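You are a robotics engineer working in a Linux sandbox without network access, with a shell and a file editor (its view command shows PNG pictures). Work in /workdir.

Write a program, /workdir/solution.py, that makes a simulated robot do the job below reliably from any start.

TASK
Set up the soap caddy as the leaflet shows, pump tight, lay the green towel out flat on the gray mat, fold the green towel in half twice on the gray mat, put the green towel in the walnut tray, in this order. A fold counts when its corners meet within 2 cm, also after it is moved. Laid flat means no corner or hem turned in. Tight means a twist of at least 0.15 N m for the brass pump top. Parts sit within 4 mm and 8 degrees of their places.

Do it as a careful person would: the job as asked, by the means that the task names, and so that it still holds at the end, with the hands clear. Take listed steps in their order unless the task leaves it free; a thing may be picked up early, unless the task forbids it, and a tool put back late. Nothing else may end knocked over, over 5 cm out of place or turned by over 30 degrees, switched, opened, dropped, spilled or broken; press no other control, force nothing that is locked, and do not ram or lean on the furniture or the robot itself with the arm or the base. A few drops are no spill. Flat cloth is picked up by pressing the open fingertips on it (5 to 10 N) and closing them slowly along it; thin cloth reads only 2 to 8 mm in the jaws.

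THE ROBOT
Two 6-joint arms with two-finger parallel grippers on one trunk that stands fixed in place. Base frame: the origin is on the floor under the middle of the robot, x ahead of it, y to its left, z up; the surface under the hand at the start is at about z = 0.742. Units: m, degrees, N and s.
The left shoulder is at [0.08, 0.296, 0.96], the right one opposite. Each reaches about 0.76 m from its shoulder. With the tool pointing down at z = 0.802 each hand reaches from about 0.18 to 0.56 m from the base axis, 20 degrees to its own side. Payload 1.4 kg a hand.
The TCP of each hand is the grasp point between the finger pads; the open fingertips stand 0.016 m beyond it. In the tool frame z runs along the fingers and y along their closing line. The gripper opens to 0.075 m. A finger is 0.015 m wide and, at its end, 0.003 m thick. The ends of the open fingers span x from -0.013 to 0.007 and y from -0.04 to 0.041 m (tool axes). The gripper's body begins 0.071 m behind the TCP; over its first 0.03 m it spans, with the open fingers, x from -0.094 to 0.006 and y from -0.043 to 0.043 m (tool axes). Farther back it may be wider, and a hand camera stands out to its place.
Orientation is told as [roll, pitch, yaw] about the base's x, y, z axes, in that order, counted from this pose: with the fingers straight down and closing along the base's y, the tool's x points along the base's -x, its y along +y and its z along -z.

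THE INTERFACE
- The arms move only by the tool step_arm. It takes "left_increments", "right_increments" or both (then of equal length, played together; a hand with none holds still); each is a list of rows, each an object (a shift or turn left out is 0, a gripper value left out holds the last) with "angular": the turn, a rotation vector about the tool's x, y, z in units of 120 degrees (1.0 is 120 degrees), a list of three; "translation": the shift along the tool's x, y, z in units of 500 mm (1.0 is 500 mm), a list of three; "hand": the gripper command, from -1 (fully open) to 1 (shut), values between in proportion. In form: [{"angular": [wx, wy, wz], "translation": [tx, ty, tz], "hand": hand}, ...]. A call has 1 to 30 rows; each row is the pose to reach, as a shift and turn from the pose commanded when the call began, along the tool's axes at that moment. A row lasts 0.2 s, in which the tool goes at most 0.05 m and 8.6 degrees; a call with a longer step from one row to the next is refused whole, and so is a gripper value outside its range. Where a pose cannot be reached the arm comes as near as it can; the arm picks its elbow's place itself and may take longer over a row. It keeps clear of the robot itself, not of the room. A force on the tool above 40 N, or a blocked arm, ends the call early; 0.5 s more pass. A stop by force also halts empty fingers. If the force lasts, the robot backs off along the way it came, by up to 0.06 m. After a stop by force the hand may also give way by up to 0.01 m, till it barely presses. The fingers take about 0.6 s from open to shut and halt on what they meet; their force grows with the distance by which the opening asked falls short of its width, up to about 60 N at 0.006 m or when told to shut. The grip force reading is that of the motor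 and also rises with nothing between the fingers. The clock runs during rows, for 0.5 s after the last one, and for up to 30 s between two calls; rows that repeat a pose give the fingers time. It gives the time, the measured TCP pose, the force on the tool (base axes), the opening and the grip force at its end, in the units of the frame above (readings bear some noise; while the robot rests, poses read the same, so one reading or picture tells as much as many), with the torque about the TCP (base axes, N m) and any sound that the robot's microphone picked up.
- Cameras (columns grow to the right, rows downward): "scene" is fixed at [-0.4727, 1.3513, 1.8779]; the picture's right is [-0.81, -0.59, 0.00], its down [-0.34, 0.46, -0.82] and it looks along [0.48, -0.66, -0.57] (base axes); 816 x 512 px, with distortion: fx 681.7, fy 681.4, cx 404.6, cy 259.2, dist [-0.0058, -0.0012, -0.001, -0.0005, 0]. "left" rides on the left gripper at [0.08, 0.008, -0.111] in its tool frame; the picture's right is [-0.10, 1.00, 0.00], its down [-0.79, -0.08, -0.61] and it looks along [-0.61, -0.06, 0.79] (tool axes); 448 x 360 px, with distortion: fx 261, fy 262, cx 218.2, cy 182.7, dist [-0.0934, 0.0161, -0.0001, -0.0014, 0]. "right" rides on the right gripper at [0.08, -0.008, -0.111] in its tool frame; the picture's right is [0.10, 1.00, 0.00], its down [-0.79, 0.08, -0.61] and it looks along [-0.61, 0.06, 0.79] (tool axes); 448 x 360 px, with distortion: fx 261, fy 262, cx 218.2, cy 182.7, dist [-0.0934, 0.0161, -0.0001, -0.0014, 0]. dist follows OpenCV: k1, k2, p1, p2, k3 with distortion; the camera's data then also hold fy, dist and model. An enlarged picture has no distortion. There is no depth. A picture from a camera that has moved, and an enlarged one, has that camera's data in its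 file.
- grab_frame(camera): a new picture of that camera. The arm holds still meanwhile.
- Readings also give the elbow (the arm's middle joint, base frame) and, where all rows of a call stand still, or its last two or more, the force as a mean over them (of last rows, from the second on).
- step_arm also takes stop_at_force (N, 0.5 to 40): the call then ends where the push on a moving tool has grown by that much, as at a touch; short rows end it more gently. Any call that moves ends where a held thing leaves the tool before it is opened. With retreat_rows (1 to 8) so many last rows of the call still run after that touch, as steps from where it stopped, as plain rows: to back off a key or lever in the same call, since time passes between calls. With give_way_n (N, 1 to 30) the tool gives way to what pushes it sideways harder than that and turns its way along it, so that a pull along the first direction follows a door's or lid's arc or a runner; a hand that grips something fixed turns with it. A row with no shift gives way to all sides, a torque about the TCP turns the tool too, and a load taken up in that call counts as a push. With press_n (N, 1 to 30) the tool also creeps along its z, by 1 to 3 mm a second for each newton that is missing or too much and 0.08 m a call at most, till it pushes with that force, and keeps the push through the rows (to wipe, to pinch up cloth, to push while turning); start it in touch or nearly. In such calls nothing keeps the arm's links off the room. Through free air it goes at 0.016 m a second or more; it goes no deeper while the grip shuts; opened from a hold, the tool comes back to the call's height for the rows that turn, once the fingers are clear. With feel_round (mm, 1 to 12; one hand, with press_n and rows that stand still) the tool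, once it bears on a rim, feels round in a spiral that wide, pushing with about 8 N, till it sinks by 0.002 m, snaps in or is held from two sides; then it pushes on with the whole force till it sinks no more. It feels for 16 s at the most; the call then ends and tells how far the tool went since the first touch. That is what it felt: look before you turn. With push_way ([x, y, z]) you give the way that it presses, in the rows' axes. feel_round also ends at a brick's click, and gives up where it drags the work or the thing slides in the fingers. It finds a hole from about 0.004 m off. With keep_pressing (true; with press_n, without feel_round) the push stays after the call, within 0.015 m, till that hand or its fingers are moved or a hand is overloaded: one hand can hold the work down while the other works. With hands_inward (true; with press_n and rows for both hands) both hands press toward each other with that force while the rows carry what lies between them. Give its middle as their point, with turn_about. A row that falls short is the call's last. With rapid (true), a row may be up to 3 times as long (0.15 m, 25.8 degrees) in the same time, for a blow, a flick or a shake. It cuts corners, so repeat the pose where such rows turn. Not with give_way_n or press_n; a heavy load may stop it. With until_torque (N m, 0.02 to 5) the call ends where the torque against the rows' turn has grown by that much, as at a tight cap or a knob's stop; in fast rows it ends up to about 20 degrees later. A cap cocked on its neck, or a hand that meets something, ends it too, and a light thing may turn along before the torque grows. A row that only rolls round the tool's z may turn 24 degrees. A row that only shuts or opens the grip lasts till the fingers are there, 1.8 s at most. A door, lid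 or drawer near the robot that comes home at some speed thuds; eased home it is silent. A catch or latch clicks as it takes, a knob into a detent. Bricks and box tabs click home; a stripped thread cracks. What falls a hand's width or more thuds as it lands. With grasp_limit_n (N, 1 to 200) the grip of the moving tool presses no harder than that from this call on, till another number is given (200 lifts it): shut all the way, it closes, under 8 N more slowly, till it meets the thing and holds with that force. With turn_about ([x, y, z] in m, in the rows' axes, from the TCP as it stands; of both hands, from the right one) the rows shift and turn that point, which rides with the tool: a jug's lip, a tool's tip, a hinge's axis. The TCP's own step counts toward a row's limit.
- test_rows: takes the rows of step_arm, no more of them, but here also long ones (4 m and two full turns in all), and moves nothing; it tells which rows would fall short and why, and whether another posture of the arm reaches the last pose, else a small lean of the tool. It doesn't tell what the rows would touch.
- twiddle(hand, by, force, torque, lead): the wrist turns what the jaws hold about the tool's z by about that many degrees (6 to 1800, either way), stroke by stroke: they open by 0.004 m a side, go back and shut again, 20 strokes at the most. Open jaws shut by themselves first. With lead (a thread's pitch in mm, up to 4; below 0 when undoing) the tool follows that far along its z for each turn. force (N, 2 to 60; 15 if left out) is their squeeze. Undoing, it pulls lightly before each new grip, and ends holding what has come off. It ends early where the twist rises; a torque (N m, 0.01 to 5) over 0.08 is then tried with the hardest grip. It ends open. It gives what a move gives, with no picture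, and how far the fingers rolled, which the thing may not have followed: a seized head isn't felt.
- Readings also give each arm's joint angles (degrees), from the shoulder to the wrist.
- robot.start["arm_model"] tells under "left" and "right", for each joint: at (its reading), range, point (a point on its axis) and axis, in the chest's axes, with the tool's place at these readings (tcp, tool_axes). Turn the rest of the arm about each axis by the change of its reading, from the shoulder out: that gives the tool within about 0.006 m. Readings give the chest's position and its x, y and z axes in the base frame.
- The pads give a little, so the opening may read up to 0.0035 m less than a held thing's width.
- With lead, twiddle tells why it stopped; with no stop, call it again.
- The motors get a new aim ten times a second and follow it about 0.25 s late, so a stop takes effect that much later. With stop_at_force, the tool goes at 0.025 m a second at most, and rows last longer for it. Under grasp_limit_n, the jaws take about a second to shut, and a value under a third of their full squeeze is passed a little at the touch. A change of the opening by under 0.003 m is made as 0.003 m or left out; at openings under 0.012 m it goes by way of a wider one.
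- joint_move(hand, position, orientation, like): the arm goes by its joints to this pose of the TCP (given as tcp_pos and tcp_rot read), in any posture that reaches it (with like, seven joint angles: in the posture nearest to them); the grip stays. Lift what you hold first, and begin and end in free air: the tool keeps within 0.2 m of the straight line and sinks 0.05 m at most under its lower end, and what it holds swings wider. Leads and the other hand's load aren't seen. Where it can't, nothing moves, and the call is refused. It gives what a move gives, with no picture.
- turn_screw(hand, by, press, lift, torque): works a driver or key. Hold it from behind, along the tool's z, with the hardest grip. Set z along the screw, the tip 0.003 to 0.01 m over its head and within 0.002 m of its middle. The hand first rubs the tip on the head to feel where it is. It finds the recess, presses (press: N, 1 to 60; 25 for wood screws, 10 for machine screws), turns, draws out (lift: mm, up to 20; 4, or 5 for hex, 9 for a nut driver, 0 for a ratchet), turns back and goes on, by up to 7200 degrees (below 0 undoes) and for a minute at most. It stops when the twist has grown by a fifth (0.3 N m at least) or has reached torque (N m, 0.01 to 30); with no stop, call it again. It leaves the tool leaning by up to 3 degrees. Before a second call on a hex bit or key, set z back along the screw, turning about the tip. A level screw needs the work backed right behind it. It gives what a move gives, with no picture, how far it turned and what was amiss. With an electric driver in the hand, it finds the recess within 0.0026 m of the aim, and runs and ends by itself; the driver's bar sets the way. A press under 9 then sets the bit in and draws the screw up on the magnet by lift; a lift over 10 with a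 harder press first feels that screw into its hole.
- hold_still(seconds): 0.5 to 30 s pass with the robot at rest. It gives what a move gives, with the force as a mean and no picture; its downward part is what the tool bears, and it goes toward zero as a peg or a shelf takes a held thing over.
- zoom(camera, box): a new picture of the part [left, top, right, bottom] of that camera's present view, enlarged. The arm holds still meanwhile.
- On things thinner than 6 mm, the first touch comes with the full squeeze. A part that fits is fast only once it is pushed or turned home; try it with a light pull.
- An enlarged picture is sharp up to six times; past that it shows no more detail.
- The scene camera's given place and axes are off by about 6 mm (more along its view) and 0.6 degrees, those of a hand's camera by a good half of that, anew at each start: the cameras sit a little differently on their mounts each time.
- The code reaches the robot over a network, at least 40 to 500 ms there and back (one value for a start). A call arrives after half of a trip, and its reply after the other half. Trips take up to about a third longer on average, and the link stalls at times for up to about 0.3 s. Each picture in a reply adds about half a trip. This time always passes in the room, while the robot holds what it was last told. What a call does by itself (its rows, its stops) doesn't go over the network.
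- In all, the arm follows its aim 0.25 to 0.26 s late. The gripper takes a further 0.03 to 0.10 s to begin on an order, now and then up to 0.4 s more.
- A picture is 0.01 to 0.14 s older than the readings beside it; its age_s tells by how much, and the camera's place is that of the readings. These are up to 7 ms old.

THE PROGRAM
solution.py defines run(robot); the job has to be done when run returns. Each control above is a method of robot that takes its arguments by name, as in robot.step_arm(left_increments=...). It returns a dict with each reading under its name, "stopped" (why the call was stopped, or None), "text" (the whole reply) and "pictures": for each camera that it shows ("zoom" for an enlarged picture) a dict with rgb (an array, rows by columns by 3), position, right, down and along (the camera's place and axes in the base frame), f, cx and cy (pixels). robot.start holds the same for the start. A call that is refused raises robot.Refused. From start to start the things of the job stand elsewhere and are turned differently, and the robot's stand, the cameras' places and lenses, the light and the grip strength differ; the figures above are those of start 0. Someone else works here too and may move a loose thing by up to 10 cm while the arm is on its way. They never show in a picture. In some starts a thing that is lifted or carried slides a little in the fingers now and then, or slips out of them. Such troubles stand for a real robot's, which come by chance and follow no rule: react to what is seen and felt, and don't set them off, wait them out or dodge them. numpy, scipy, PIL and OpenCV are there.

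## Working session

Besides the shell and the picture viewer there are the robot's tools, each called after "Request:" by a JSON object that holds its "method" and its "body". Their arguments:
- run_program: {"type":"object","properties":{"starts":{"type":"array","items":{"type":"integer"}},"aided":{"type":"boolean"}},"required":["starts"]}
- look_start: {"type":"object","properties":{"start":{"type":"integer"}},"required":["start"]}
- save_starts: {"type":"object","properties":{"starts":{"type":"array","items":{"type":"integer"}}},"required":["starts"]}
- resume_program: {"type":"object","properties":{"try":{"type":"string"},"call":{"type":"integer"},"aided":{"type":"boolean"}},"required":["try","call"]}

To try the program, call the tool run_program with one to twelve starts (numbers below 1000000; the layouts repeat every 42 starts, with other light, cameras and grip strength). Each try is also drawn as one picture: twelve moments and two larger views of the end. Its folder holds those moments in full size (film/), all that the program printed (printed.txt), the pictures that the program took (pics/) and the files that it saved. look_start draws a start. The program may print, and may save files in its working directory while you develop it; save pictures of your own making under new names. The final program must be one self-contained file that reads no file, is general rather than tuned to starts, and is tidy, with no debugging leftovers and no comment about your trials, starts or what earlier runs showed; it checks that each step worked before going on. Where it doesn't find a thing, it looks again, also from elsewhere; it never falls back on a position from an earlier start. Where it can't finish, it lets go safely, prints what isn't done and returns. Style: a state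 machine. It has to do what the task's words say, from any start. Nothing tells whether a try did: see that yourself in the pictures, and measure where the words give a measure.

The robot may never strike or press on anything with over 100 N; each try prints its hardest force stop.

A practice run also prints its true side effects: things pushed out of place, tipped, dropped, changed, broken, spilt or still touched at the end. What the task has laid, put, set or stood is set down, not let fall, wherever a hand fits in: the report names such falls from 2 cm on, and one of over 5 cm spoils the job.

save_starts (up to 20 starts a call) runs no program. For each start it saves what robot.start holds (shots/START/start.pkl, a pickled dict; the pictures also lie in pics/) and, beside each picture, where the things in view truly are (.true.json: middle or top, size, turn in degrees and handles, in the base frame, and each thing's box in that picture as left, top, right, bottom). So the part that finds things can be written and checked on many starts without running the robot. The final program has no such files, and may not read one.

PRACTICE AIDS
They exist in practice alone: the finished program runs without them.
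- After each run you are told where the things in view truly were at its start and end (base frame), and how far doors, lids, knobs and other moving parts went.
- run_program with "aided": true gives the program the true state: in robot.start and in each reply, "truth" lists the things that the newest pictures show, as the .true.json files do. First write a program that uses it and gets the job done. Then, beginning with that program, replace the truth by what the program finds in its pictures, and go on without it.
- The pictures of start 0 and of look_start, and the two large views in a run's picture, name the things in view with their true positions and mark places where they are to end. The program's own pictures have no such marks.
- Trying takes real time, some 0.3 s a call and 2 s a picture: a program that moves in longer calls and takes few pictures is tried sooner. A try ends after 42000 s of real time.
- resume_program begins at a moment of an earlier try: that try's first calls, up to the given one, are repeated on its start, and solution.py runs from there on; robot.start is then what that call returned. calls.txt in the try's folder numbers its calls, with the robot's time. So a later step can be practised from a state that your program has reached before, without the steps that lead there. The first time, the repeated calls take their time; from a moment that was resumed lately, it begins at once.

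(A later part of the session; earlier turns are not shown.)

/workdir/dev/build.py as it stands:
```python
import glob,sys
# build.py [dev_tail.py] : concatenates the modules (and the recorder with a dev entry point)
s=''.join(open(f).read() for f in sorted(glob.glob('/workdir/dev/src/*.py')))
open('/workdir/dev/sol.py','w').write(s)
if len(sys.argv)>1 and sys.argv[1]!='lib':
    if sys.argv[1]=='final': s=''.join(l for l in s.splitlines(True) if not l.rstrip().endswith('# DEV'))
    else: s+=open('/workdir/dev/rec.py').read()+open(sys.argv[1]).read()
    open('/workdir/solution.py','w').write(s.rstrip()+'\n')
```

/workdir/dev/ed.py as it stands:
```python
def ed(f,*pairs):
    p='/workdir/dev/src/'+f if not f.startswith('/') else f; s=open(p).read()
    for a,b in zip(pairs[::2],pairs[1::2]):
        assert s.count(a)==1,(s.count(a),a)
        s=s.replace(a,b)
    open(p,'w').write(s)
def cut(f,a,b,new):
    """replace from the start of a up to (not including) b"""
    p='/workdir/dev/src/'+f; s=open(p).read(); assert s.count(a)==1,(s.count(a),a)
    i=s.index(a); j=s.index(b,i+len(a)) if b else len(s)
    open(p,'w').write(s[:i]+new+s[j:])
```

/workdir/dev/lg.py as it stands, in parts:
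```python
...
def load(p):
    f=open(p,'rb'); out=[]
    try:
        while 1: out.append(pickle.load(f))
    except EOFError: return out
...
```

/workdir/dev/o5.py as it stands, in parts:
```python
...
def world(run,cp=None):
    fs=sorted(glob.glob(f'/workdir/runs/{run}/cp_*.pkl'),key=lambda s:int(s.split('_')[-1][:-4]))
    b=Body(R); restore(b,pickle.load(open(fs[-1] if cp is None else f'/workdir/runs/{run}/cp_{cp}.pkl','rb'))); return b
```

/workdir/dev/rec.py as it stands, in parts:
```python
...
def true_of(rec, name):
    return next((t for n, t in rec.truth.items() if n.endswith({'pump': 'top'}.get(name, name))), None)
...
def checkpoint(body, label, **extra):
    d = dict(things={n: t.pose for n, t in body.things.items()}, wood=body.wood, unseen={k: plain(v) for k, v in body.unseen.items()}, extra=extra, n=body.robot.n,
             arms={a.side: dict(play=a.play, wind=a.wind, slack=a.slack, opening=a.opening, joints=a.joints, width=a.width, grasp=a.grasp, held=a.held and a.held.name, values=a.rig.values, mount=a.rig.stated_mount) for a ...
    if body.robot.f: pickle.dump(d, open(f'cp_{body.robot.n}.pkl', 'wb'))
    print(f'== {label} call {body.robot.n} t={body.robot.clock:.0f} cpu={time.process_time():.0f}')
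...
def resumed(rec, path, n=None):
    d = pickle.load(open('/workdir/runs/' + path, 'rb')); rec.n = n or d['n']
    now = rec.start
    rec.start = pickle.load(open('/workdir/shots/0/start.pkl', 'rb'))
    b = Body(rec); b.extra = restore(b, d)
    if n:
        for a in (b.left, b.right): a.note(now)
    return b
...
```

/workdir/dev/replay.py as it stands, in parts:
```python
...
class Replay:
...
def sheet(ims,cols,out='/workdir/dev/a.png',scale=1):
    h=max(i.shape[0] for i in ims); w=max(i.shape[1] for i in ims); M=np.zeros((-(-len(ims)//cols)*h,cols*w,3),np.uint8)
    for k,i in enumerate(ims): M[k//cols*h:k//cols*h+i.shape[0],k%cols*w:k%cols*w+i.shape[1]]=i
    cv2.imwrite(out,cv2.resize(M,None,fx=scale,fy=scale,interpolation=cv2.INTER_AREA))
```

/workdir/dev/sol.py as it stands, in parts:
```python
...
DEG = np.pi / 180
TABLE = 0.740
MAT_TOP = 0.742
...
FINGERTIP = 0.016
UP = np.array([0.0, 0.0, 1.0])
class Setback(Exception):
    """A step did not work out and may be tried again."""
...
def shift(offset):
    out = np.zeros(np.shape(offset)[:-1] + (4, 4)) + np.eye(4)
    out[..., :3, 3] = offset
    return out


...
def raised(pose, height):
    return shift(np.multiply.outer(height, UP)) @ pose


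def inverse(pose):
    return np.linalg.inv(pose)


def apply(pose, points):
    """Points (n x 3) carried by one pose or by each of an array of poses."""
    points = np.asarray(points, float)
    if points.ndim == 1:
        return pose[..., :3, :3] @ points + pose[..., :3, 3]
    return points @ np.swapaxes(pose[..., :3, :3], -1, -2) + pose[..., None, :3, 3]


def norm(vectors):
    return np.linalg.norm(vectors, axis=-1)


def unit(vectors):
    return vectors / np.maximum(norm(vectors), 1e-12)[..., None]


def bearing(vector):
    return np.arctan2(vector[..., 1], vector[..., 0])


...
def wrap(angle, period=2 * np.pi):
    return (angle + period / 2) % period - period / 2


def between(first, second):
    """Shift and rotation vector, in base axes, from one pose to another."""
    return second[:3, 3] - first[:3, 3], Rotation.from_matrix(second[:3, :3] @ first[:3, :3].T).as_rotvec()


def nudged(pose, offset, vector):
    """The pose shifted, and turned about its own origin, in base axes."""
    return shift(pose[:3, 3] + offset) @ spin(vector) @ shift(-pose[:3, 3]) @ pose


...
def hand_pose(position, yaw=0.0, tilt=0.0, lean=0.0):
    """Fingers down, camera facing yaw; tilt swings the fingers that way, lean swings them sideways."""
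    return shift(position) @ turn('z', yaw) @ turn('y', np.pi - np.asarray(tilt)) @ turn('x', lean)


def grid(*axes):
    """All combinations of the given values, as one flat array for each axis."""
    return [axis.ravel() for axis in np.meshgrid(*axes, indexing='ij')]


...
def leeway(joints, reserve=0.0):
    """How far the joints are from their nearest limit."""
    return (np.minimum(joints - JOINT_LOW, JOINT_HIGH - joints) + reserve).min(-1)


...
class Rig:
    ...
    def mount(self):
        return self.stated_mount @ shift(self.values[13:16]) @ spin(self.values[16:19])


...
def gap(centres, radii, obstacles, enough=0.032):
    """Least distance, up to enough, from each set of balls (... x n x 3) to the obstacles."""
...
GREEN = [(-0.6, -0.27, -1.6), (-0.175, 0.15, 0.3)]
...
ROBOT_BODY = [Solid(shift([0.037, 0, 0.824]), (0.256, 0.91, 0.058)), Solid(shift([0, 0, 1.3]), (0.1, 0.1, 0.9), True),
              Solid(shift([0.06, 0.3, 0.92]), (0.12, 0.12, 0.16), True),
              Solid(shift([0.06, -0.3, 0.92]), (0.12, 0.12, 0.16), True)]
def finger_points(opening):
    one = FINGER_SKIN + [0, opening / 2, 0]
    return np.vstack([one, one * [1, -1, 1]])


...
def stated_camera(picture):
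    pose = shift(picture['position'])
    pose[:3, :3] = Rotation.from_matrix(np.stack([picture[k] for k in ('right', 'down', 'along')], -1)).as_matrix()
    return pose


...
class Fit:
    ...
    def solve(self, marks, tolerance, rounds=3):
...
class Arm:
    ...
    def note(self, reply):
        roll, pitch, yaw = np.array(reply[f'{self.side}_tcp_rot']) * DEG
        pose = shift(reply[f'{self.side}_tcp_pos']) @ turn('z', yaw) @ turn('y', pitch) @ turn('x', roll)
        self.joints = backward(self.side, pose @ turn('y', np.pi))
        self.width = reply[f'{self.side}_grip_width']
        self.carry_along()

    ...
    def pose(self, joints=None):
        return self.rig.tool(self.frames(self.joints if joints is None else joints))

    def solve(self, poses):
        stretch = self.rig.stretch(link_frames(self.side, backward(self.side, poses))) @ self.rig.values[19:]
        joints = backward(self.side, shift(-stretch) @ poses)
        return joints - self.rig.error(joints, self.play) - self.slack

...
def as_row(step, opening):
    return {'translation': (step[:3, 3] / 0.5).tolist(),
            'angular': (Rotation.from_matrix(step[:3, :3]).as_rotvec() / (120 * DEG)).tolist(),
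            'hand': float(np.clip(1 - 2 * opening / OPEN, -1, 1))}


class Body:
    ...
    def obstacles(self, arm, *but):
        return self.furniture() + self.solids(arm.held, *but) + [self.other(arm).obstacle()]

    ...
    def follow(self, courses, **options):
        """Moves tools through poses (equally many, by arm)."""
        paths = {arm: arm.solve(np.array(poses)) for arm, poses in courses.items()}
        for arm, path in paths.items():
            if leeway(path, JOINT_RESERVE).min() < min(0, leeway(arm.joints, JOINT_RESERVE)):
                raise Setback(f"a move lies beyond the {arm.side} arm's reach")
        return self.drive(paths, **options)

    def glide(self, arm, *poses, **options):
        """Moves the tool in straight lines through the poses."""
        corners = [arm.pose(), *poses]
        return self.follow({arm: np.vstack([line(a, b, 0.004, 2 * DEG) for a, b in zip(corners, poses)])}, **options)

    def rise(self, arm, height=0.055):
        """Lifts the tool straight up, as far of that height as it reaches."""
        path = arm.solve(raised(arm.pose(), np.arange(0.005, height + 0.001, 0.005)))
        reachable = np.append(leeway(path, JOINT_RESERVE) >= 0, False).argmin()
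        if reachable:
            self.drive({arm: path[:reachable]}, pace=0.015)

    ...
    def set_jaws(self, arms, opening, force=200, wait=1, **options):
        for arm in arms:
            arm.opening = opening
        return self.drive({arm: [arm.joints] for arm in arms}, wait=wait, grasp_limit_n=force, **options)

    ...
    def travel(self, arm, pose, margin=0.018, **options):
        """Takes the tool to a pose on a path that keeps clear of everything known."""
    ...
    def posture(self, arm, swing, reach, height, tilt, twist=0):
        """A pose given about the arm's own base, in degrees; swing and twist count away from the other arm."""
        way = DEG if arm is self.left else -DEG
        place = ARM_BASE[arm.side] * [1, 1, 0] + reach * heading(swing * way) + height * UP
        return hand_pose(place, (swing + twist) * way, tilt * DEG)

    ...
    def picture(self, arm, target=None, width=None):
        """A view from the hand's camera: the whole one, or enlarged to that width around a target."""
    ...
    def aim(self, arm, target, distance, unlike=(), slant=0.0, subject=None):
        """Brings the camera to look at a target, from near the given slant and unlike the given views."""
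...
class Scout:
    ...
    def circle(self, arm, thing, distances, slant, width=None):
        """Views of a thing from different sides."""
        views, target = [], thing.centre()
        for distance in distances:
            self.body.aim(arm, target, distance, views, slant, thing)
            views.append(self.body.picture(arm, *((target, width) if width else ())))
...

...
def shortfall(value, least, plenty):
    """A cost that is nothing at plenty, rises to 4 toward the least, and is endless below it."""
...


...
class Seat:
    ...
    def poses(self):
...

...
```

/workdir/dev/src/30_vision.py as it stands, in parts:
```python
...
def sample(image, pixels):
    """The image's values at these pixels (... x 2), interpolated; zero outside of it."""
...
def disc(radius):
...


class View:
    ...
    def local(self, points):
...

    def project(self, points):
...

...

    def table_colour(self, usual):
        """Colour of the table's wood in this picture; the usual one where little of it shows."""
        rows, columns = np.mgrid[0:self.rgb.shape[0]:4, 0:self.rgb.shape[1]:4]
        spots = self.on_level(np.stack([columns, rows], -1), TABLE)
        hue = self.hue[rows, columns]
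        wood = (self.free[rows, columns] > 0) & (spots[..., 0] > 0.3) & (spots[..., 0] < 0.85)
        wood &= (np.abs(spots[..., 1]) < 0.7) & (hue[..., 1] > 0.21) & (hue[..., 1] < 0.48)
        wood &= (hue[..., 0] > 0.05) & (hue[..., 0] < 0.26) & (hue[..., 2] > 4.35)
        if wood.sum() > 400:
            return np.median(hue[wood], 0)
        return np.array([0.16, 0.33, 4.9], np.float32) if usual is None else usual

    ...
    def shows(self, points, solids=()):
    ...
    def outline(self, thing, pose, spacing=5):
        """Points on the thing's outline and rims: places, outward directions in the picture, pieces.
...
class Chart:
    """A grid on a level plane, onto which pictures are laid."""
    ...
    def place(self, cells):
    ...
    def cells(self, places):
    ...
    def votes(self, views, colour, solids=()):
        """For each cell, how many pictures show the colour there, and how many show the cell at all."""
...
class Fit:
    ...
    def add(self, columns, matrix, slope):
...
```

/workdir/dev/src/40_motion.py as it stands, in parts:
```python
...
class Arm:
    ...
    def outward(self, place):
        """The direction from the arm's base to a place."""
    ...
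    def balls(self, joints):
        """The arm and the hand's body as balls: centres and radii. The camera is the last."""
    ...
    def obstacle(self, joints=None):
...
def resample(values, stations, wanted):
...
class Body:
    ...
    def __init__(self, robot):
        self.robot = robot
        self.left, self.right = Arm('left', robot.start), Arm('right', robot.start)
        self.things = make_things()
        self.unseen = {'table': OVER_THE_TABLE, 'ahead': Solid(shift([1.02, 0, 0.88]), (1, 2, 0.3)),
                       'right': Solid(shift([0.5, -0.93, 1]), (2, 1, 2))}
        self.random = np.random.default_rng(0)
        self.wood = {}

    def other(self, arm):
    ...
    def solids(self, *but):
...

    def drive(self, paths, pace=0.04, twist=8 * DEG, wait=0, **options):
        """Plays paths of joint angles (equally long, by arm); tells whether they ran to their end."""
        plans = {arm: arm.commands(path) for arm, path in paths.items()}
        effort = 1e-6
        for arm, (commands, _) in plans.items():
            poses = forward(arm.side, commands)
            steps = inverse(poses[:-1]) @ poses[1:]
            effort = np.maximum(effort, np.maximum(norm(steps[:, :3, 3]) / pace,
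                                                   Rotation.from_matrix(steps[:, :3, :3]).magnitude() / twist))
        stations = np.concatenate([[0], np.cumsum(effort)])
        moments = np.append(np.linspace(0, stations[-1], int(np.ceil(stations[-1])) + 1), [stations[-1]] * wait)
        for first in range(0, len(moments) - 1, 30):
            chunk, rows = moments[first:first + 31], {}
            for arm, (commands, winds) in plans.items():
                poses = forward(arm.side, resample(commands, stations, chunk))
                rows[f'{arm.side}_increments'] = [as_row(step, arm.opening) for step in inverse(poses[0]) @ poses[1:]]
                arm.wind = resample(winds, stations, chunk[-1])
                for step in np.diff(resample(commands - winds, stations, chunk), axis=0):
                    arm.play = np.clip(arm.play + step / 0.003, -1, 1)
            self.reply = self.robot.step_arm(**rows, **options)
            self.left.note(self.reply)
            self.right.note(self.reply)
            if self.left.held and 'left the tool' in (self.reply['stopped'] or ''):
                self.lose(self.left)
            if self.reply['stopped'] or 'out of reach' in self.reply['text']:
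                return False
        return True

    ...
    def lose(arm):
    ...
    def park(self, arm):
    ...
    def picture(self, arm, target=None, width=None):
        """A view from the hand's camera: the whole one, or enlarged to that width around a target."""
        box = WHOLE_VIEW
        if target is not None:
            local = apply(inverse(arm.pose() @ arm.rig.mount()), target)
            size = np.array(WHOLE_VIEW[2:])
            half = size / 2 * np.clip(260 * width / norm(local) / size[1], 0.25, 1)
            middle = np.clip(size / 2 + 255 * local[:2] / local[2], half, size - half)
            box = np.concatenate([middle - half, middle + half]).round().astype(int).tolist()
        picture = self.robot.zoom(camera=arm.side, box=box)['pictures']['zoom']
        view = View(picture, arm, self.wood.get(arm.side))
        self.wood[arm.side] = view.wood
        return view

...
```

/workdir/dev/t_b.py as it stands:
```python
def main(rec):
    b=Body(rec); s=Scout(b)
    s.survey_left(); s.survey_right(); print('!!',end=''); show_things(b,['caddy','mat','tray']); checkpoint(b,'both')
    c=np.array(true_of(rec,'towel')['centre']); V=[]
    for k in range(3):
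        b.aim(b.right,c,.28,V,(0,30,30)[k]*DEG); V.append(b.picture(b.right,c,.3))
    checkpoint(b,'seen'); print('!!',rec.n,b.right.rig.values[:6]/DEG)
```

Request:
{"method": "run_program", "body": {"starts": [0,5,19], "aided": true}}

```text
start 0: the program ran to its end; ended at 109 s after 68 calls; force stops 0; side effects: none; picture: runs/028_start0/film.png
truly, at the start (base frame, m): square soap bottle middle [0.246, 0.501, 0.785], turned -20.0 degrees; votive candle middle [0.324, 0.486, 0.765], turned -176.0 degrees; soap dish middle [0.208, 0.345, 0.749], turned -14.0 degrees; guest soap middle [0.222, 0.265, 0.751], turned 6.0 degrees; brass pump top middle [0.443, 0.532, 0.755], turned -149.0 degrees; green towel middle [0.533, -0.331, 0.759], its own corners [[0.515, -0.233, 0.743], [0.481, -0.344, 0.743], [0.479, -0.415, 0.763], [0.588, -0.232, 0.743]], 34% lying open; gray mat top [0.355, 0.005, 0.742], turned -90.0 degrees; walnut tray top [0.293, -0.38, 0.746], turned -101.0 degrees; marble soap caddy middle [0.35, 0.31, 0.751], turned -90.0 degrees; pump stand middle [0.399, 0.433, 0.76], turned -90.0 degrees; soap caddy leaflet middle [0.685, 0.189, 0.873], turned -96.0 degrees; walnut tray middle [0.293, -0.38, 0.751], turned -101.0 degrees
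truly, at the end (base frame, m): square soap bottle middle [0.246, 0.501, 0.785], turned -20.0 degrees; votive candle middle [0.324, 0.486, 0.765], turned -176.0 degrees; soap dish middle [0.208, 0.345, 0.749], turned -14.0 degrees; guest soap middle [0.222, 0.265, 0.751], turned 6.0 degrees; brass pump top middle [0.443, 0.532, 0.755], turned -149.0 degrees; green towel middle [0.533, -0.331, 0.759], its own corners [[0.515, -0.233, 0.743], [0.481, -0.344, 0.743], [0.479, -0.415, 0.763], [0.588, -0.232, 0.743]], 34% lying open; gray mat top [0.355, 0.005, 0.742], turned -90.0 degrees; walnut tray top [0.293, -0.38, 0.746], turned -101.0 degrees; walnut tray middle [0.293, -0.38, 0.751], turned -101.0 degrees; marble soap caddy middle [0.35, 0.31, 0.751], turned -90.0 degrees; pump stand middle [0.399, 0.433, 0.76], turned -90.0 degrees; soap caddy leaflet middle [0.685, 0.189, 0.873], turned -96.0 degrees
!!mat [ 0.6 -1.1 -1. ] 0.2; caddy [ 0.  -0.3 -0.1] 0.2; tray [ 2.9 -1.9  0. ] -0.2; 
!! 68 [-0.3 -0.2 -0.4 -0.6 -0.9 -0.7]

start 5: the program ran to its end; ended at 135 s after 68 calls; force stops 0; side effects: none; picture: runs/028_start5/film.png
truly, at the start (base frame, m): square soap bottle middle [0.437, 0.489, 0.785], turned 96.0 degrees; votive candle middle [0.353, 0.336, 0.765], turned -108.0 degrees; soap dish middle [0.349, 0.428, 0.749], turned 1.0 degrees; guest soap middle [0.365, 0.246, 0.751], turned 7.0 degrees; brass pump top middle [0.701, 0.358, 0.755], turned -171.0 degrees; green towel middle [0.707, -0.348, 0.759], its own corners [[0.738, -0.268, 0.743], [0.652, -0.336, 0.743], [0.642, -0.389, 0.78], [0.781, -0.262, 0.743]], 32% lying open; gray mat top [0.505, 0.005, 0.742], turned -90.0 degrees; walnut tray top [0.417, -0.347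, 0.746], turned -83.0 degrees; pump stand middle [0.549, 0.433, 0.76], turned -90.0 degrees; marble soap caddy middle [0.5, 0.31, 0.751], turned -90.0 degrees; walnut tray middle [0.417, -0.347, 0.751], turned -83.0 degrees
truly, at the end (base frame, m): square soap bottle middle [0.437, 0.489, 0.785], turned 96.0 degrees; votive candle middle [0.353, 0.336, 0.765], turned -108.0 degrees; soap dish middle [0.349, 0.428, 0.749], turned 1.0 degrees; guest soap middle [0.365, 0.246, 0.751], turned 7.0 degrees; brass pump top middle [0.701, 0.358, 0.755], turned -171.0 degrees; green towel middle [0.707, -0.348, 0.759], its own corners [[0.738, -0.268, 0.743], [0.652, -0.336, 0.743], [0.642, -0.389, 0.78], [0.781, -0.262, 0.743]], 32% lying open; gray mat top [0.505, 0.005, 0.742], turned -90.0 degrees; walnut tray middle [0.417, -0.347, 0.751], turned -83.0 degrees; marble soap caddy middle [0.5, 0.31, 0.751], turned -90.0 degrees; pump stand middle [0.549, 0.433, 0.76], turned -90.0 degrees; soap caddy leaflet middle [0.836, 0.071, 0.873], turned -86.0 degrees
!!mat [-0.6 -2.1 -1. ] -0.4; caddy [ 2.4 -1.1 -0.1] -0.4; tray [-3.  -1.9  0. ] -0.3; 
!! 68 [ 0.2 -0.2 -0.1  1.6  2.  -4.2]

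start 19: the program ran to its end; ended at 115 s after 68 calls; force stops 0; side effects: none; picture: runs/028_start19/film.png
truly, at the start (base frame, m): square soap bottle middle [0.176, 0.631, 0.785], turned 9.0 degrees; votive candle middle [0.294, 0.575, 0.765], turned 88.0 degrees; soap dish middle [0.206, 0.536, 0.749], turned 12.0 degrees; guest soap middle [0.236, 0.412, 0.751], turned 1.0 degrees; brass pump top middle [0.351, 0.57, 0.759], turned -7.0 degrees; green towel middle [0.53, -0.187, 0.762], its own corners [[0.528, -0.093, 0.743], [0.472, -0.185, 0.743], [0.465, -0.245, 0.766], [0.588, -0.112, 0.743]], 33% lying open; gray mat top [0.355, 0.155, 0.742], turned -90.0 degrees; walnut tray top [0.294, -0.233, 0.746], turned -74.0 degrees; marble soap caddy middle [0.35, 0.46, 0.751], turned -90.0 degrees; walnut tray middle [0.294, -0.233, 0.751], turned -74.0 degrees; pump stand middle [0.399, 0.583, 0.76], turned -90.0 degrees
truly, at the end (base frame, m): square soap bottle middle [0.176, 0.631, 0.785], turned 9.0 degrees; votive candle middle [0.294, 0.575, 0.765], turned 88.0 degrees; soap dish middle [0.206, 0.536, 0.749], turned 12.0 degrees; guest soap middle [0.236, 0.412, 0.751], turned 1.0 degrees; brass pump top middle [0.351, 0.57, 0.759], turned -7.0 degrees; green towel middle [0.53, -0.187, 0.762], its own corners [[0.528, -0.093, 0.743], [0.472, -0.185, 0.743], [0.465, -0.245, 0.766], [0.588, -0.112, 0.743]], 33% lying open; gray mat top [0.355, 0.155, 0.742], turned -90.0 degrees; walnut tray middle [0.294, -0.233, 0.751], turned -74.0 degrees; marble soap caddy middle [0.35, 0.46, 0.751], turned -90.0 degrees; pump stand middle [0.399, 0.583, 0.76], turned -90.0 degrees; soap caddy leaflet middle [0.695, 0.258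, 0.873], turned -90.0 degrees
!!mat [-0.1 -0.3 -1. ] 0.1; caddy [-0.   0.4 -0. ] 0.1; tray [ 0.7 -0.1  0. ] -0.4; 
!! 68 [-0.4 -0.2  0.  -2.2 -0.8  1.8]
```

```bash
cd /workdir/dev && ls ../runs/028_start0/cp_*; cat > zs.py <<'E'
# zs.py cols scale run:first-last ... -> a.png, zoom pictures by call number
from replay import *
ims=[]
for a in sys.argv[3:]:
    run,rg=a.split(':'); r=Replay(run); lo,hi=map(int,rg.split('-'))
    for n,f in r.files.items():
        if lo<=n<=hi:
            im=cv2.imread(f); im=cv2.resize(im,(round(im.shape[1]*360/im.shape[0]),360),interpolation=cv2.INTER_AREA); cv2.putText(im,str(n),(3,22),0,.8,(0,255,255),2); ims.append(im)
sheet(ims,int(sys.argv[1]),scale=float(sys.argv[2]))
E
python zs.py 3 0.8 028_start0:63-68 028_start5:63-68 028_start19:63-68
```

```text
../runs/028_start0/cp_62.pkl
../runs/028_start0/cp_68.pkl
```

View /workdir/dev/a.png

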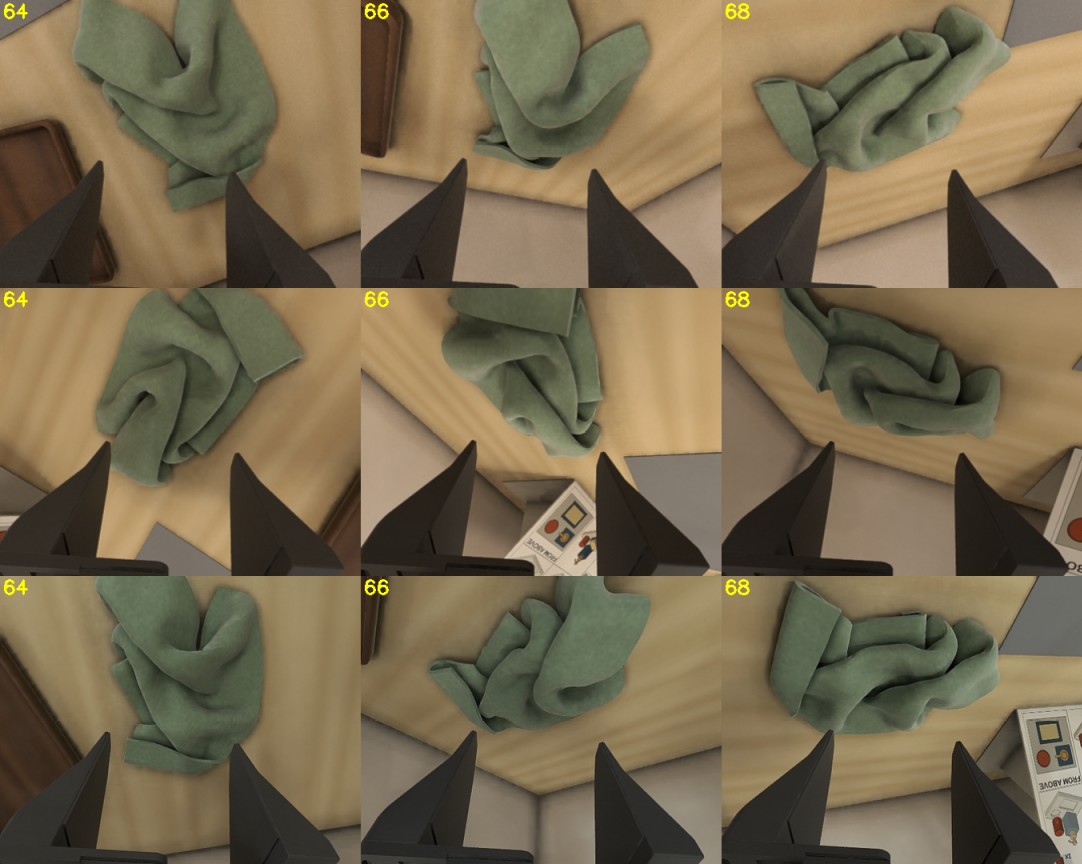

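```bash
cd /workdir/dev
cat > x.py <<'E'
def own(rec): return np.array(true_of(rec,'towel')['own_corners'])
def scene(rec,at,w=.5,tag=''):
    p=pickle.load(open('/workdir/shots/%s/start.pkl'%os.getcwd().split('start')[-1],'rb'))['pictures']['scene']
    l=apply(inverse(stated_camera(p)),np.array(at,float)); u=np.array([p['cx'],p['cy']])+p['f']*l[:2]/l[2]; h=p['f']*w/l[2]/2
    rec.zoom(camera='scene',box=[int(v) for v in (u[0]-1.24*h,u[1]-h,u[0]+1.24*h,u[1]+h)])
    g=true_of(rec,'towel'); print('!!',rec.n,tag,(own(rec)*1e3).astype(int).tolist(),g.get('lies_open'),g.get('top_z'))
def pinch_pose(b,arm,spot,across,tol=20):
    yaw,tilt=grid(np.concatenate([across+np.pi/2*w+np.arange(-tol,tol+1,5)*DEG for w in (-1,1)]),np.arange(-30,61,5)*DEG)
    P=hand_pose(spot,yaw,tilt)@shift([0,0,-FINGERTIP]); J=np.array([arm.solve(P),arm.solve(raised(P,.05))])
    room=arm.room(arm.solve(raised(P,.01)),b.obstacles(arm),finger_points(.04))
    cost=shortfall(leeway(J).min(0),2*DEG,12*DEG)+2*tilt**2+3*wrap(yaw-across-np.pi/2,np.pi)**2+9*(room<.002)
    k=cost.argmin(); print('!! pose',round(cost[k],1),round(wrap(yaw[k])/DEG),round(tilt[k]/DEG)); return P[k]
def pinch(b,poses,opening=.04,press=6,over=.05):
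    for arm,P in poses.items():
        arm.opening=opening; b.travel(arm,raised(P,over))
    b.follow({a:raised(P,np.linspace(over,0,10)) for a,P in poses.items()},pace=.01)
    rows=[as_row(np.eye(4),o) for o in [opening]*4+list(np.linspace(opening,0,8))+[0]]
    r=b.robot.step_arm(**{a.side+'_increments':rows for a in poses},press_n=press,grasp_limit_n=200)
    for a,P in poses.items():
        a.note(r); a.opening=0; print('!! pinched',a.width,between(P,a.pose())[0]*1e3,r[a.side+'_contact_force'])
E
cat x.py - > t_b.py <<'E'
def main(rec):
    b=resumed(rec,'028_start0/cp_68.pkl'); R=b.right; scene(rec,[.53,-.33,.75],.3); C=own(rec); c=np.array(true_of(rec,'towel')['centre'])
    d=unit((c-C[0])*[1,1,0]); spot=C[0]+.012*d; spot[2]=TABLE
    pinch(b,{R:pinch_pose(b,R,spot,bearing(d))},.05,over=.08)
    b.rise(R,.1); scene(rec,[.53,-.3,.8],.35)
    b.travel(b.left,b.posture(b.left,10,.26,.99,10))
    b.travel(R,hand_pose([.42,-.15,1.14],20*DEG,70*DEG)); b.set_jaws([R],0,wait=3); scene(rec,[.42,-.15,.96]); checkpoint(b,'hang')
    b.glide(R,hand_pose([.38,-.15,1.09],20*DEG,60*DEG),hand_pose([.36,.03,.87],40*DEG,30*DEG),hand_pose([.36,.18,.78],55*DEG,25*DEG),pace=.03); scene(rec,[.36,0,.78],.4)
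    b.set_jaws([R],.04); b.rise(R); b.aim(R,np.array([.355,0,.742]),.36); b.picture(R); checkpoint(b,'laid')
E
python build.py t_b.py
```

```text
(no output)
```

Request:
{"method": "resume_program", "body": {"try": "028_start0", "call": 68, "aided": true}}

```text
start 0: the program ran to its end; ended at 140 s after 16 calls; force stops 0; side effects: none; picture: runs/029_start0/film.png
truly, at the start (base frame, m): square soap bottle middle [0.246, 0.501, 0.785], turned -20.0 degrees; votive candle middle [0.324, 0.486, 0.765], turned -176.0 degrees; soap dish middle [0.208, 0.345, 0.749], turned -14.0 degrees; guest soap middle [0.222, 0.265, 0.751], turned 6.0 degrees; brass pump top middle [0.443, 0.532, 0.755], turned -149.0 degrees; green towel middle [0.533, -0.331, 0.759], its own corners [[0.515, -0.233, 0.743], [0.481, -0.344, 0.743], [0.479, -0.415, 0.763], [0.588, -0.232, 0.743]], 34% lying open; gray mat top [0.355, 0.005, 0.742], turned -90.0 degrees; walnut tray top [0.293, -0.38, 0.746], turned -101.0 degrees; marble soap caddy middle [0.35, 0.31, 0.751], turned -90.0 degrees; pump stand middle [0.399, 0.433, 0.76], turned -90.0 degrees; soap caddy leaflet middle [0.685, 0.189, 0.873], turned -96.0 degrees; walnut tray middle [0.293, -0.38, 0.751], turned -101.0 degrees
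truly, at the end (base frame, m): square soap bottle middle [0.246, 0.501, 0.785], turned -20.0 degrees; votive candle middle [0.324, 0.486, 0.765], turned -176.0 degrees; soap dish middle [0.208, 0.345, 0.749], turned -14.0 degrees; guest soap middle [0.222, 0.265, 0.751], turned 6.0 degrees; brass pump top middle [0.443, 0.532, 0.755], turned -149.0 degrees; green towel middle [0.377, 0.031, 0.753], its own corners [[0.362, 0.163, 0.745], [0.329, -0.12, 0.745], [0.411, -0.174, 0.755], [0.353, 0.126, 0.745]], 51% lying open; gray mat top [0.355, 0.005, 0.742], turned -90.0 degrees; walnut tray top [0.293, -0.38, 0.746], turned -101.0 degrees; marble soap caddy middle [0.35, 0.31, 0.751], turned -90.0 degrees; pump stand middle [0.399, 0.433, 0.76], turned -90.0 degrees; soap caddy leaflet middle [0.685, 0.189, 0.873], turned -96.0 degrees
!! 69  [[515, -233, 743], [481, -344, 743], [479, -415, 763], [588, -232, 743]] 0.34 0.796
!! pose 0.0 10 0
!! pinched 0.0053 [ 0.6 -5.2 12.4] [-3.1, -0.7, 8.9]
!! 74  [[504, -215, 785], [483, -344, 743], [477, -455, 775], [614, -219, 744]] 0.38 0.83
!! 78  [[436, -108, 1098], [393, -153, 806], [458, -196, 772], [513, -91, 1029]] 0.11 1.162
!! 80  [[362, 162, 745], [329, -120, 745], [412, -174, 755], [353, 126, 745]] 0.49 0.78
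```

```bash
cd /workdir/dev; python zs.py 3 0.8 029_start0:0-999
```

```text
(no output)
```

View /workdir/dev/a.png

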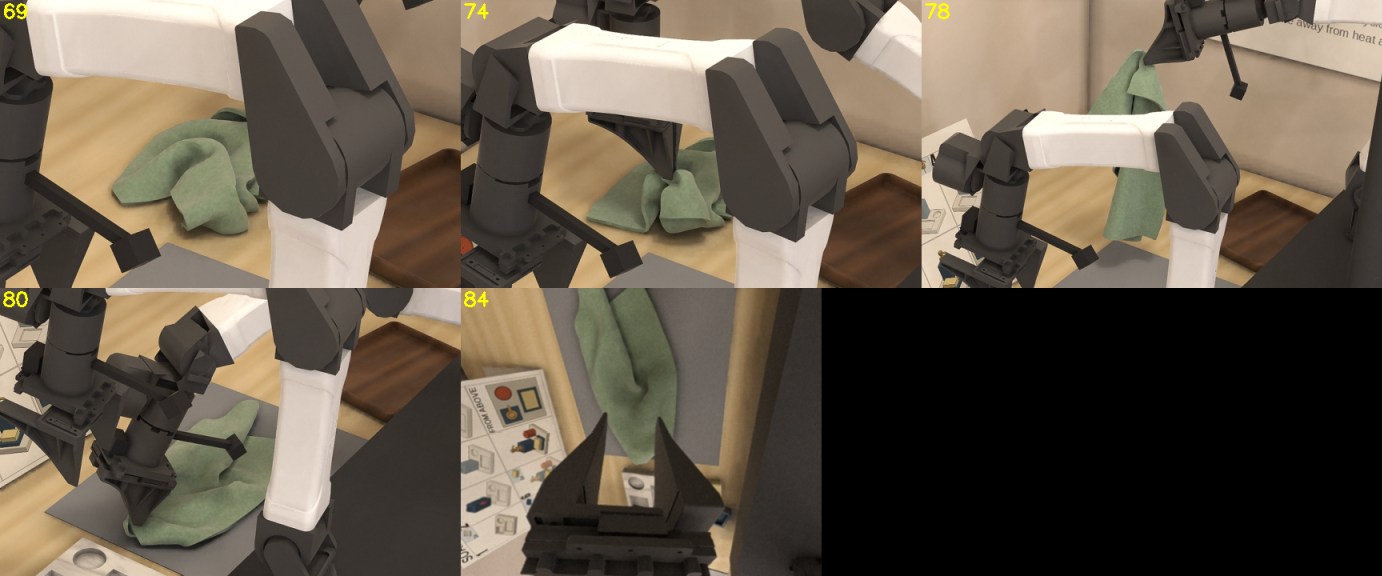

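```bash
cd /workdir/dev
cat > src/70_cloth.py <<'E'
# ---------------------------------------------------------------- handling cloth

TOWEL_LENGTH, TOWEL_WIDTH = 0.30, 0.20
TIP = np.array([0.0, 0.0, FINGERTIP])
AHEAD, LEFT = np.eye(3)[:2]


class Patch:
    """The towel as these views show it from above: its outline, and where that runs out of sight."""
    CELL = 0.002

    def __init__(self, views, middle, solids, height=MAT_TOP + 0.004):
        self.chart = Chart(middle[:2] - 0.4, middle[:2] + 0.4, height, self.CELL)
        total, count = self.chart.votes(views, GREEN, solids)
        green = cv2.morphologyEx(np.uint8((count > 0) & (total > count - 0.6)), cv2.MORPH_OPEN, disc(1))
        green = cv2.morphologyEx(green, cv2.MORPH_CLOSE, disc(3))
        rings = cv2.findContours(green, cv2.RETR_EXTERNAL, cv2.CHAIN_APPROX_NONE)[0]
        ring = max(rings, key=cv2.contourArea, default=np.zeros((3, 1, 2), np.int32))
        self.area = cv2.contourArea(ring) * self.CELL ** 2
        self.outline = self.chart.place(ring[:, 0])
        self.mask = cv2.drawContours(np.zeros_like(green), [ring], 0, 1, -1)
        self.middle = self.chart.points[self.mask > 0].mean(0)
        self.unsure = self.outline[cv2.dilate(np.uint8(count == 0), disc(3))[ring[:, 0, 1], ring[:, 0, 0]] > 0]
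        self.views, self.count = views, count  # DEV

    def corner(self, way, near=None, within=0.04):
        """The outline's farthest point that way (near a place, if given), and the direction from it into the cloth."""
        reach = self.outline @ way
        if near is not None:
            reach -= 10 * np.maximum(norm((self.outline - near)[:, :2]) - within, 0)
        tip = self.outline[reach > reach.max() - 0.0015]
        tip = tip[norm(tip - self.outline[reach.argmax()]) < 0.015].mean(0)
        inside = self.chart.points[self.mask > 0] - tip
        return tip, unit(inside[norm(inside) < 0.04].sum(0))


class Hands:
    """Pinches cloth, and leads it along paths of the fingertips with one hand or both."""

    def __init__(self, body):
        self.body = body

    def strain(self, arm, poses, opening, shun_other=True):
        """The cost of each of these hand poses in reach and room."""
        joints = arm.solve(poses)
        cost = shortfall(leeway(joints), -DEG, 12 * DEG)
        obstacles = self.body.obstacles(arm)[:None if shun_other else -1]
        some = np.isfinite(cost)
        room = arm.room(joints[some], obstacles, finger_points(opening)[::2] - [0, 0, 0.012])
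        cost[some] += shortfall(room, 0.0, 0.012)
        return cost

    def pinch_pose(self, arm, spot, closing, opening, freedom=20 * DEG):
        """The best hand pose to pinch at a spot, the jaws closing about along the given direction."""
        yaws = bearing(closing) + np.add.outer([-np.pi / 2, np.pi / 2], np.linspace(-freedom, freedom, 9))
        yaw, tilt = grid(yaws.ravel(), np.arange(-30, 51, 5) * DEG)
        poses = hand_pose(spot, yaw, tilt) @ shift(-TIP)
        cost = self.strain(arm, poses, opening) + self.strain(arm, raised(poses, 0.05), opening)
        cost += 3 * tilt ** 2 + (wrap(yaw - yaws.mean() - np.pi / 2, np.pi) / freedom) ** 2
        cost += 0.3 * wrap(yaw - arm.outward(spot)) ** 2
        if not np.isfinite(cost.min()):
            raise Setback(f'the {arm.side} hand cannot get at the towel')
        print('pinch', arm.side, spot * 1e3, round(cost.min(), 1), round(wrap(yaw[cost.argmin()]) / DEG), round(tilt[cost.argmin()] / DEG))  # DEV
        return poses[cost.argmin()]

    def pinch(self, poses):
        """Comes down to these poses (by arm), presses the fingertips on the cloth and closes them along it."""
        body = self.body
        above = {arm: raised(pose, 0.02) for arm, pose in poses.items()}
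        body.follow({arm: [nudged(arm.pose(), *np.multiply(between(arm.pose(), above[arm]), k / 6)) for k in range(1, 7)]
                     + [pose] for arm, pose in poses.items()}, pace=0.01)
        rows = {f'{arm.side}_increments': [as_row(np.eye(4), arm.opening * min(1, k / 8)) for k in range(11, -2, -1)]
                for arm in poses}
        body.send(**rows, press_n=5, grasp_limit_n=200)
        for arm in poses:
            arm.opening = 0.0
            print(' pinched', arm.width, between(poses[arm], arm.pose())[0] * 1e3)  # DEV

    def course(self, arm, points, yaws, alone):
        """Hand poses along a path of the fingertips: steady, upright and near the yaws, as far as reach and room let."""
        swerve, tilt = grid(np.arange(-60, 61, 15) * DEG, np.arange(-30, 81, 10) * DEG)
        poses = hand_pose(points[:, None], yaws[:, None] + swerve, tilt) @ shift(-TIP)
        costs = self.strain(arm, poses, 0.005, alone) + tilt ** 2 + swerve ** 2
        before, total, trail = arm.pose()[None], np.zeros(1), []
        for row, cost in zip(poses, costs):
            steps = total + 8 * cdist(row[:, :3, :3].reshape(-1, 9), before[:, :3, :3].reshape(-1, 9)) ** 2
            before, total = row, steps.min(1) + cost
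            trail.append(steps.argmin(1))
        if not np.isfinite(total.min()):
            raise Setback(f'the {arm.side} hand cannot lead the towel there')
        chosen = [total.argmin()]
        for previous in trail[:0:-1]:
            chosen.append(previous[chosen[-1]])
        return poses[np.arange(len(points)), chosen[::-1]]

    def lead(self, ways, yaws=None, pace=0.025):
        """Moves the fingertips through points (equally many, by arm), the hands turning toward the yaws."""
        corners = {arm: np.vstack([apply(arm.pose(), TIP), way]) for arm, way in ways.items()}
        lengths = np.max([norm(np.diff(points, axis=0)) for points in corners.values()], 0)
        moments = np.concatenate([k + np.linspace(0, 1, int(length / 0.03) + 2)[1:] for k, length in enumerate(lengths)])
        courses = {}
        for arm, points in corners.items():
            first = bearing(arm.pose()[:3, 1]) - np.pi / 2
            turns = first + np.linspace(0, wrap(yaws[arm] - first) if yaws else 0, len(moments))
            courses[arm] = self.course(arm, resample(points, range(len(points)), moments), turns, len(ways) == 1)
        if len(ways) == 2:
            for poses in zip(*courses.values()):
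                one, other = (arm.obstacle(arm.solve(pose)) for arm, pose in zip(courses, poses))
                if gap(one.centres, one.radii, [other]) < 0.005:
                    raise Setback('the hands would meet')
        if not self.body.follow(courses, pace=pace) or min(arm.width for arm in ways) < 0.0008:
            raise Setback('the towel is not in the jaws')

    def lookout(self, arm):
        """Takes a hand high over its half of the mat, from where its camera sees all of the mat."""
        mat, way = self.body.things['mat'].pose[:3, 3], 1 if arm is self.body.left else -1
        height, tilt = grid(np.arange(0.28, 0.43, 0.01), np.arange(0, 31, 5) * DEG)
        eyes = mat + np.stack([-0.16 - height * np.tan(tilt + 3 * DEG), 0.15 * way + 0 * tilt, height], -1)
        poses = hand_pose(eyes, 0, tilt) @ shift(-arm.rig.mount()[:3, 3])
        arm.opening = 0.02
        self.body.travel(arm, poses[(self.strain(arm, poses, 0.02) + tilt - 8 * height).argmin()])
        return self.body.picture(arm)


E
python - <<'E'
from ed import *
ed('40_motion.py','''            self.reply = self.robot.step_arm(**rows, **options)
            self.left.note(self.reply)
            self.right.note(self.reply)
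            if self.left.held and 'left the tool' in (self.reply['stopped'] or ''):
                self.lose(self.left)
            if self.reply['stopped'] or 'out of reach' in self.reply['text']:
                return False
''','''            if not self.send(**rows, **options):
                return False
''','''    def drive(self''','''    def send(self, **arguments):
        """Calls step_arm and takes in its readings; tells whether the rows ran to their end."""
        self.reply = self.robot.step_arm(**arguments)
        self.left.note(self.reply)
        self.right.note(self.reply)
        if self.left.held and 'left the tool' in (self.reply['stopped'] or ''):
            self.lose(self.left)
        return not self.reply['stopped'] and 'out of reach' not in self.reply['text']

    def drive(self''','''        self.wood[arm.side] = view.wood
''','''        view.blank(self.other(arm).obstacle())
        self.wood[arm.side] = view.wood
''',"        self.wood = {}\n","        self.wood, self.reply = {}, robot.start\n")
ed('30_vision.py','''    def table_colour(self''','''    def blank(self, balls):
        """Leaves out the part of the picture that these balls cover."""
        for centre, radius, depth in zip(balls.centres, balls.radii, self.local(balls.centres)[:, 2]):
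            if depth > 0.5 * norm(centre - self.eye):
                size = self.focal * (radius + 0.008) * norm(centre - self.eye) / depth ** 2
                cv2.circle(self.free, np.round(self.project(centre)).astype(int).tolist(), int(size), 0, -1)

    def table_colour(self''')
E
cat > x.py <<'E'
def own(rec): return np.array(true_of(rec,'towel')['own_corners'])
def tell(rec,tag=''):
    g=true_of(rec,'towel')
    if g: print('!!',rec.n,tag,str((own(rec)*1e3).astype(int).tolist()).replace(', ',','),g.get('lies_open'),g.get('top_z'))
def scene(rec,at,w=.5,tag=''):
    p=pickle.load(open('/workdir/shots/%d/start.pkl'%(int(os.getcwd().split('start')[-1])%42),'rb'))['pictures']['scene']
    l=apply(inverse(stated_camera(p)),np.array(at,float)); u=np.array([p['cx'],p['cy']])+p['f']*l[:2]/l[2]; h=p['f']*w/l[2]/2
    rec.zoom(camera='scene',box=[int(v) for v in (u[0]-1.24*h,u[1]-h,u[0]+1.24*h,u[1]+h)]); tell(rec,tag)
_pinit=Patch.__init__
def _logged_patch(s,views,*a,**k):
    _pinit(s,views,*a,**k)
    if not os.getcwd().startswith('/workdir/runs'): return
    W=[v.shows(s.chart.points)*1. for v in views]
    im=sum(sample(v.rgb,v.project(s.chart.points))*w[...,None] for v,w in zip(views,W))/np.maximum(sum(W),1)[...,None]
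    im=np.clip(im[:,:,::-1]*1.3,0,255).astype(np.uint8).copy()
    for P,c in ((s.outline,(255,255,0)),(s.unsure,(0,0,255))):
        u=np.round(s.chart.cells(P)).astype(int)[::3]; im[u[:,1],u[:,0]]=c
    im=im.transpose(1,0,2)[::-1,::-1][100:300,70:330].copy(); cv2.putText(im,str(views[-1].n),(2,12),0,.45,(0,255,255),1)
    cv2.imwrite('patch_%04d.png'%views[-1].n,im)
Patch.__init__=_logged_patch
E
cat x.py - > t_b.py <<'E'
def main(rec):
    b=resumed(rec,'029_start0/cp_84.pkl'); R,L=b.right,b.left; h=Hands(b); m=b.things['mat'].pose[:3,3]+.002*UP
    look=lambda *arms: Patch([h.lookout(a) for a in arms],m,b.solids()+ROBOT_BODY)
    def grab(arm,patch,way):
        tip,inward=patch.corner(way); spot=tip+.018*inward; spot[2]=MAT_TOP
        P=h.pinch_pose(arm,spot,np.cross(UP,inward),.05); arm.opening=.05; b.travel(arm,raised(P,.06)); h.pinch({arm:P}); b.picture(arm,spot,.12); tell(rec,'pinched')
    b.park(R); p=look(R,L); b.travel(L,b.posture(L,25,.26,.99,10))
    grab(R,p,-LEFT)
    h.lead({R:m+[[0,-.1,.2],[-.03,.05,.38],[-.03,.16,.38]]},{R:50*DEG}); scene(rec,m+[0,.15,.2])
    h.lead({R:m+[[-.03,.13,.34],[-.03,-.17,.04],[-.03,-.21,.02]]},{R:45*DEG}); scene(rec,m,.4)
    p=look(L); print('!! len',norm(p.corner(LEFT)[0]-apply(R.pose(),TIP))); grab(L,p,LEFT); checkpoint(b,'diag')
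    d=.16; W=np.array([[0,0,.1],[.05,0,.2],[.14,0,.2],[.12,0,.16],[-.03,0,.04],[-.09,0,.01]])
    h.lead({L:m+W[:3]+d*LEFT,R:m+W[:3]-d*LEFT},{L:-45*DEG,R:45*DEG}); scene(rec,m+[.1,0,.1])
    h.lead({L:m+W[3:]+d*LEFT,R:m+W[3:]-d*LEFT})
    b.set_jaws([L],.04); b.rise(L); p=look(L); scene(rec,m,.4); checkpoint(b,'tri')
E
python build.py t_b.py
```

```text
(no output)
```

Request:
{"method": "resume_program", "body": {"try": "029_start0", "call": 84, "aided": true}}

```text
start 0: the program ran to its end; ended at 198 s after 28 calls; force stops 0; side effects: guest towel is still touched; picture: runs/030_start0/film.png
truly, at the start (base frame, m): square soap bottle middle [0.246, 0.501, 0.785], turned -20.0 degrees; votive candle middle [0.324, 0.486, 0.765], turned -176.0 degrees; soap dish middle [0.208, 0.345, 0.749], turned -14.0 degrees; guest soap middle [0.222, 0.265, 0.751], turned 6.0 degrees; brass pump top middle [0.443, 0.532, 0.755], turned -149.0 degrees; green towel middle [0.533, -0.331, 0.759], its own corners [[0.515, -0.233, 0.743], [0.481, -0.344, 0.743], [0.479, -0.415, 0.763], [0.588, -0.232, 0.743]], 34% lying open; gray mat top [0.355, 0.005, 0.742], turned -90.0 degrees; walnut tray top [0.293, -0.38, 0.746], turned -101.0 degrees; marble soap caddy middle [0.35, 0.31, 0.751], turned -90.0 degrees; pump stand middle [0.399, 0.433, 0.76], turned -90.0 degrees; soap caddy leaflet middle [0.685, 0.189, 0.873], turned -96.0 degrees; walnut tray middle [0.293, -0.38, 0.751], turned -101.0 degrees
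truly, at the end (base frame, m): square soap bottle middle [0.246, 0.501, 0.785], turned -20.0 degrees; votive candle middle [0.324, 0.486, 0.765], turned -176.0 degrees; soap dish middle [0.208, 0.345, 0.749], turned -14.0 degrees; guest soap middle [0.222, 0.265, 0.751], turned 6.0 degrees; brass pump top middle [0.443, 0.532, 0.755], turned -149.0 degrees; green towel middle [0.366, 0.008, 0.753], its own corners [[0.248, 0.187, 0.751], [0.491, -0.058, 0.751], [0.264, -0.159, 0.759], [0.459, 0.078, 0.745]], 47% lying open; gray mat top [0.355, 0.005, 0.742], turned -90.0 degrees; walnut tray top [0.293, -0.38, 0.746], turned -101.0 degrees; walnut tray middle [0.293, -0.38, 0.751], turned -101.0 degrees; marble soap caddy middle [0.35, 0.31, 0.751], turned -90.0 degrees; pump stand middle [0.399, 0.433, 0.76], turned -90.0 degrees
!! 94 pinched [[362,163,745],[330,-120,745],[422,-170,749],[353,126,745]] 0.51 0.771
!! 96  [[355,219,752],[349,107,940],[316,165,1117],[294,197,862]] 0.12 1.155
!! 98  [[365,196,749],[326,-76,745],[324,-198,765],[286,34,746]] 0.41 0.785
!! len 0.3889942284995737
!! 104 pinched [[368,198,755],[326,-76,745],[324,-198,765],[286,34,747]] 0.38 0.785
!! 106  [[480,182,935],[523,-80,743],[489,-158,946],[527,64,747]] 0.25 0.969
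!! 112  [[248,187,751],[491,-58,751],[264,-159,759],[459,78,745]] 0.47 0.787
```

```bash
cd /workdir/dev; python zs.py 3 0.75 030_start0:0-999; cat ../runs/030_start0/out.txt | grep -v '!!'
```

```text
pinch right [ 424.1 -168.1  742. ] 0.5 87 0
   [93] stopped in row 10 (right hand): the held thing left the tool; the commanded pose is now the measured one
 pinched 0.0124 [-1.4  0.3 -0.2]
pinch left [361.  174.2 742. ] 0.6 -96 0
 pinched 0.0056 [ 2.8 -0.9  2.9]
== diag call 104 t=185 cpu=2
== tri call 112 t=197 cpu=3
```

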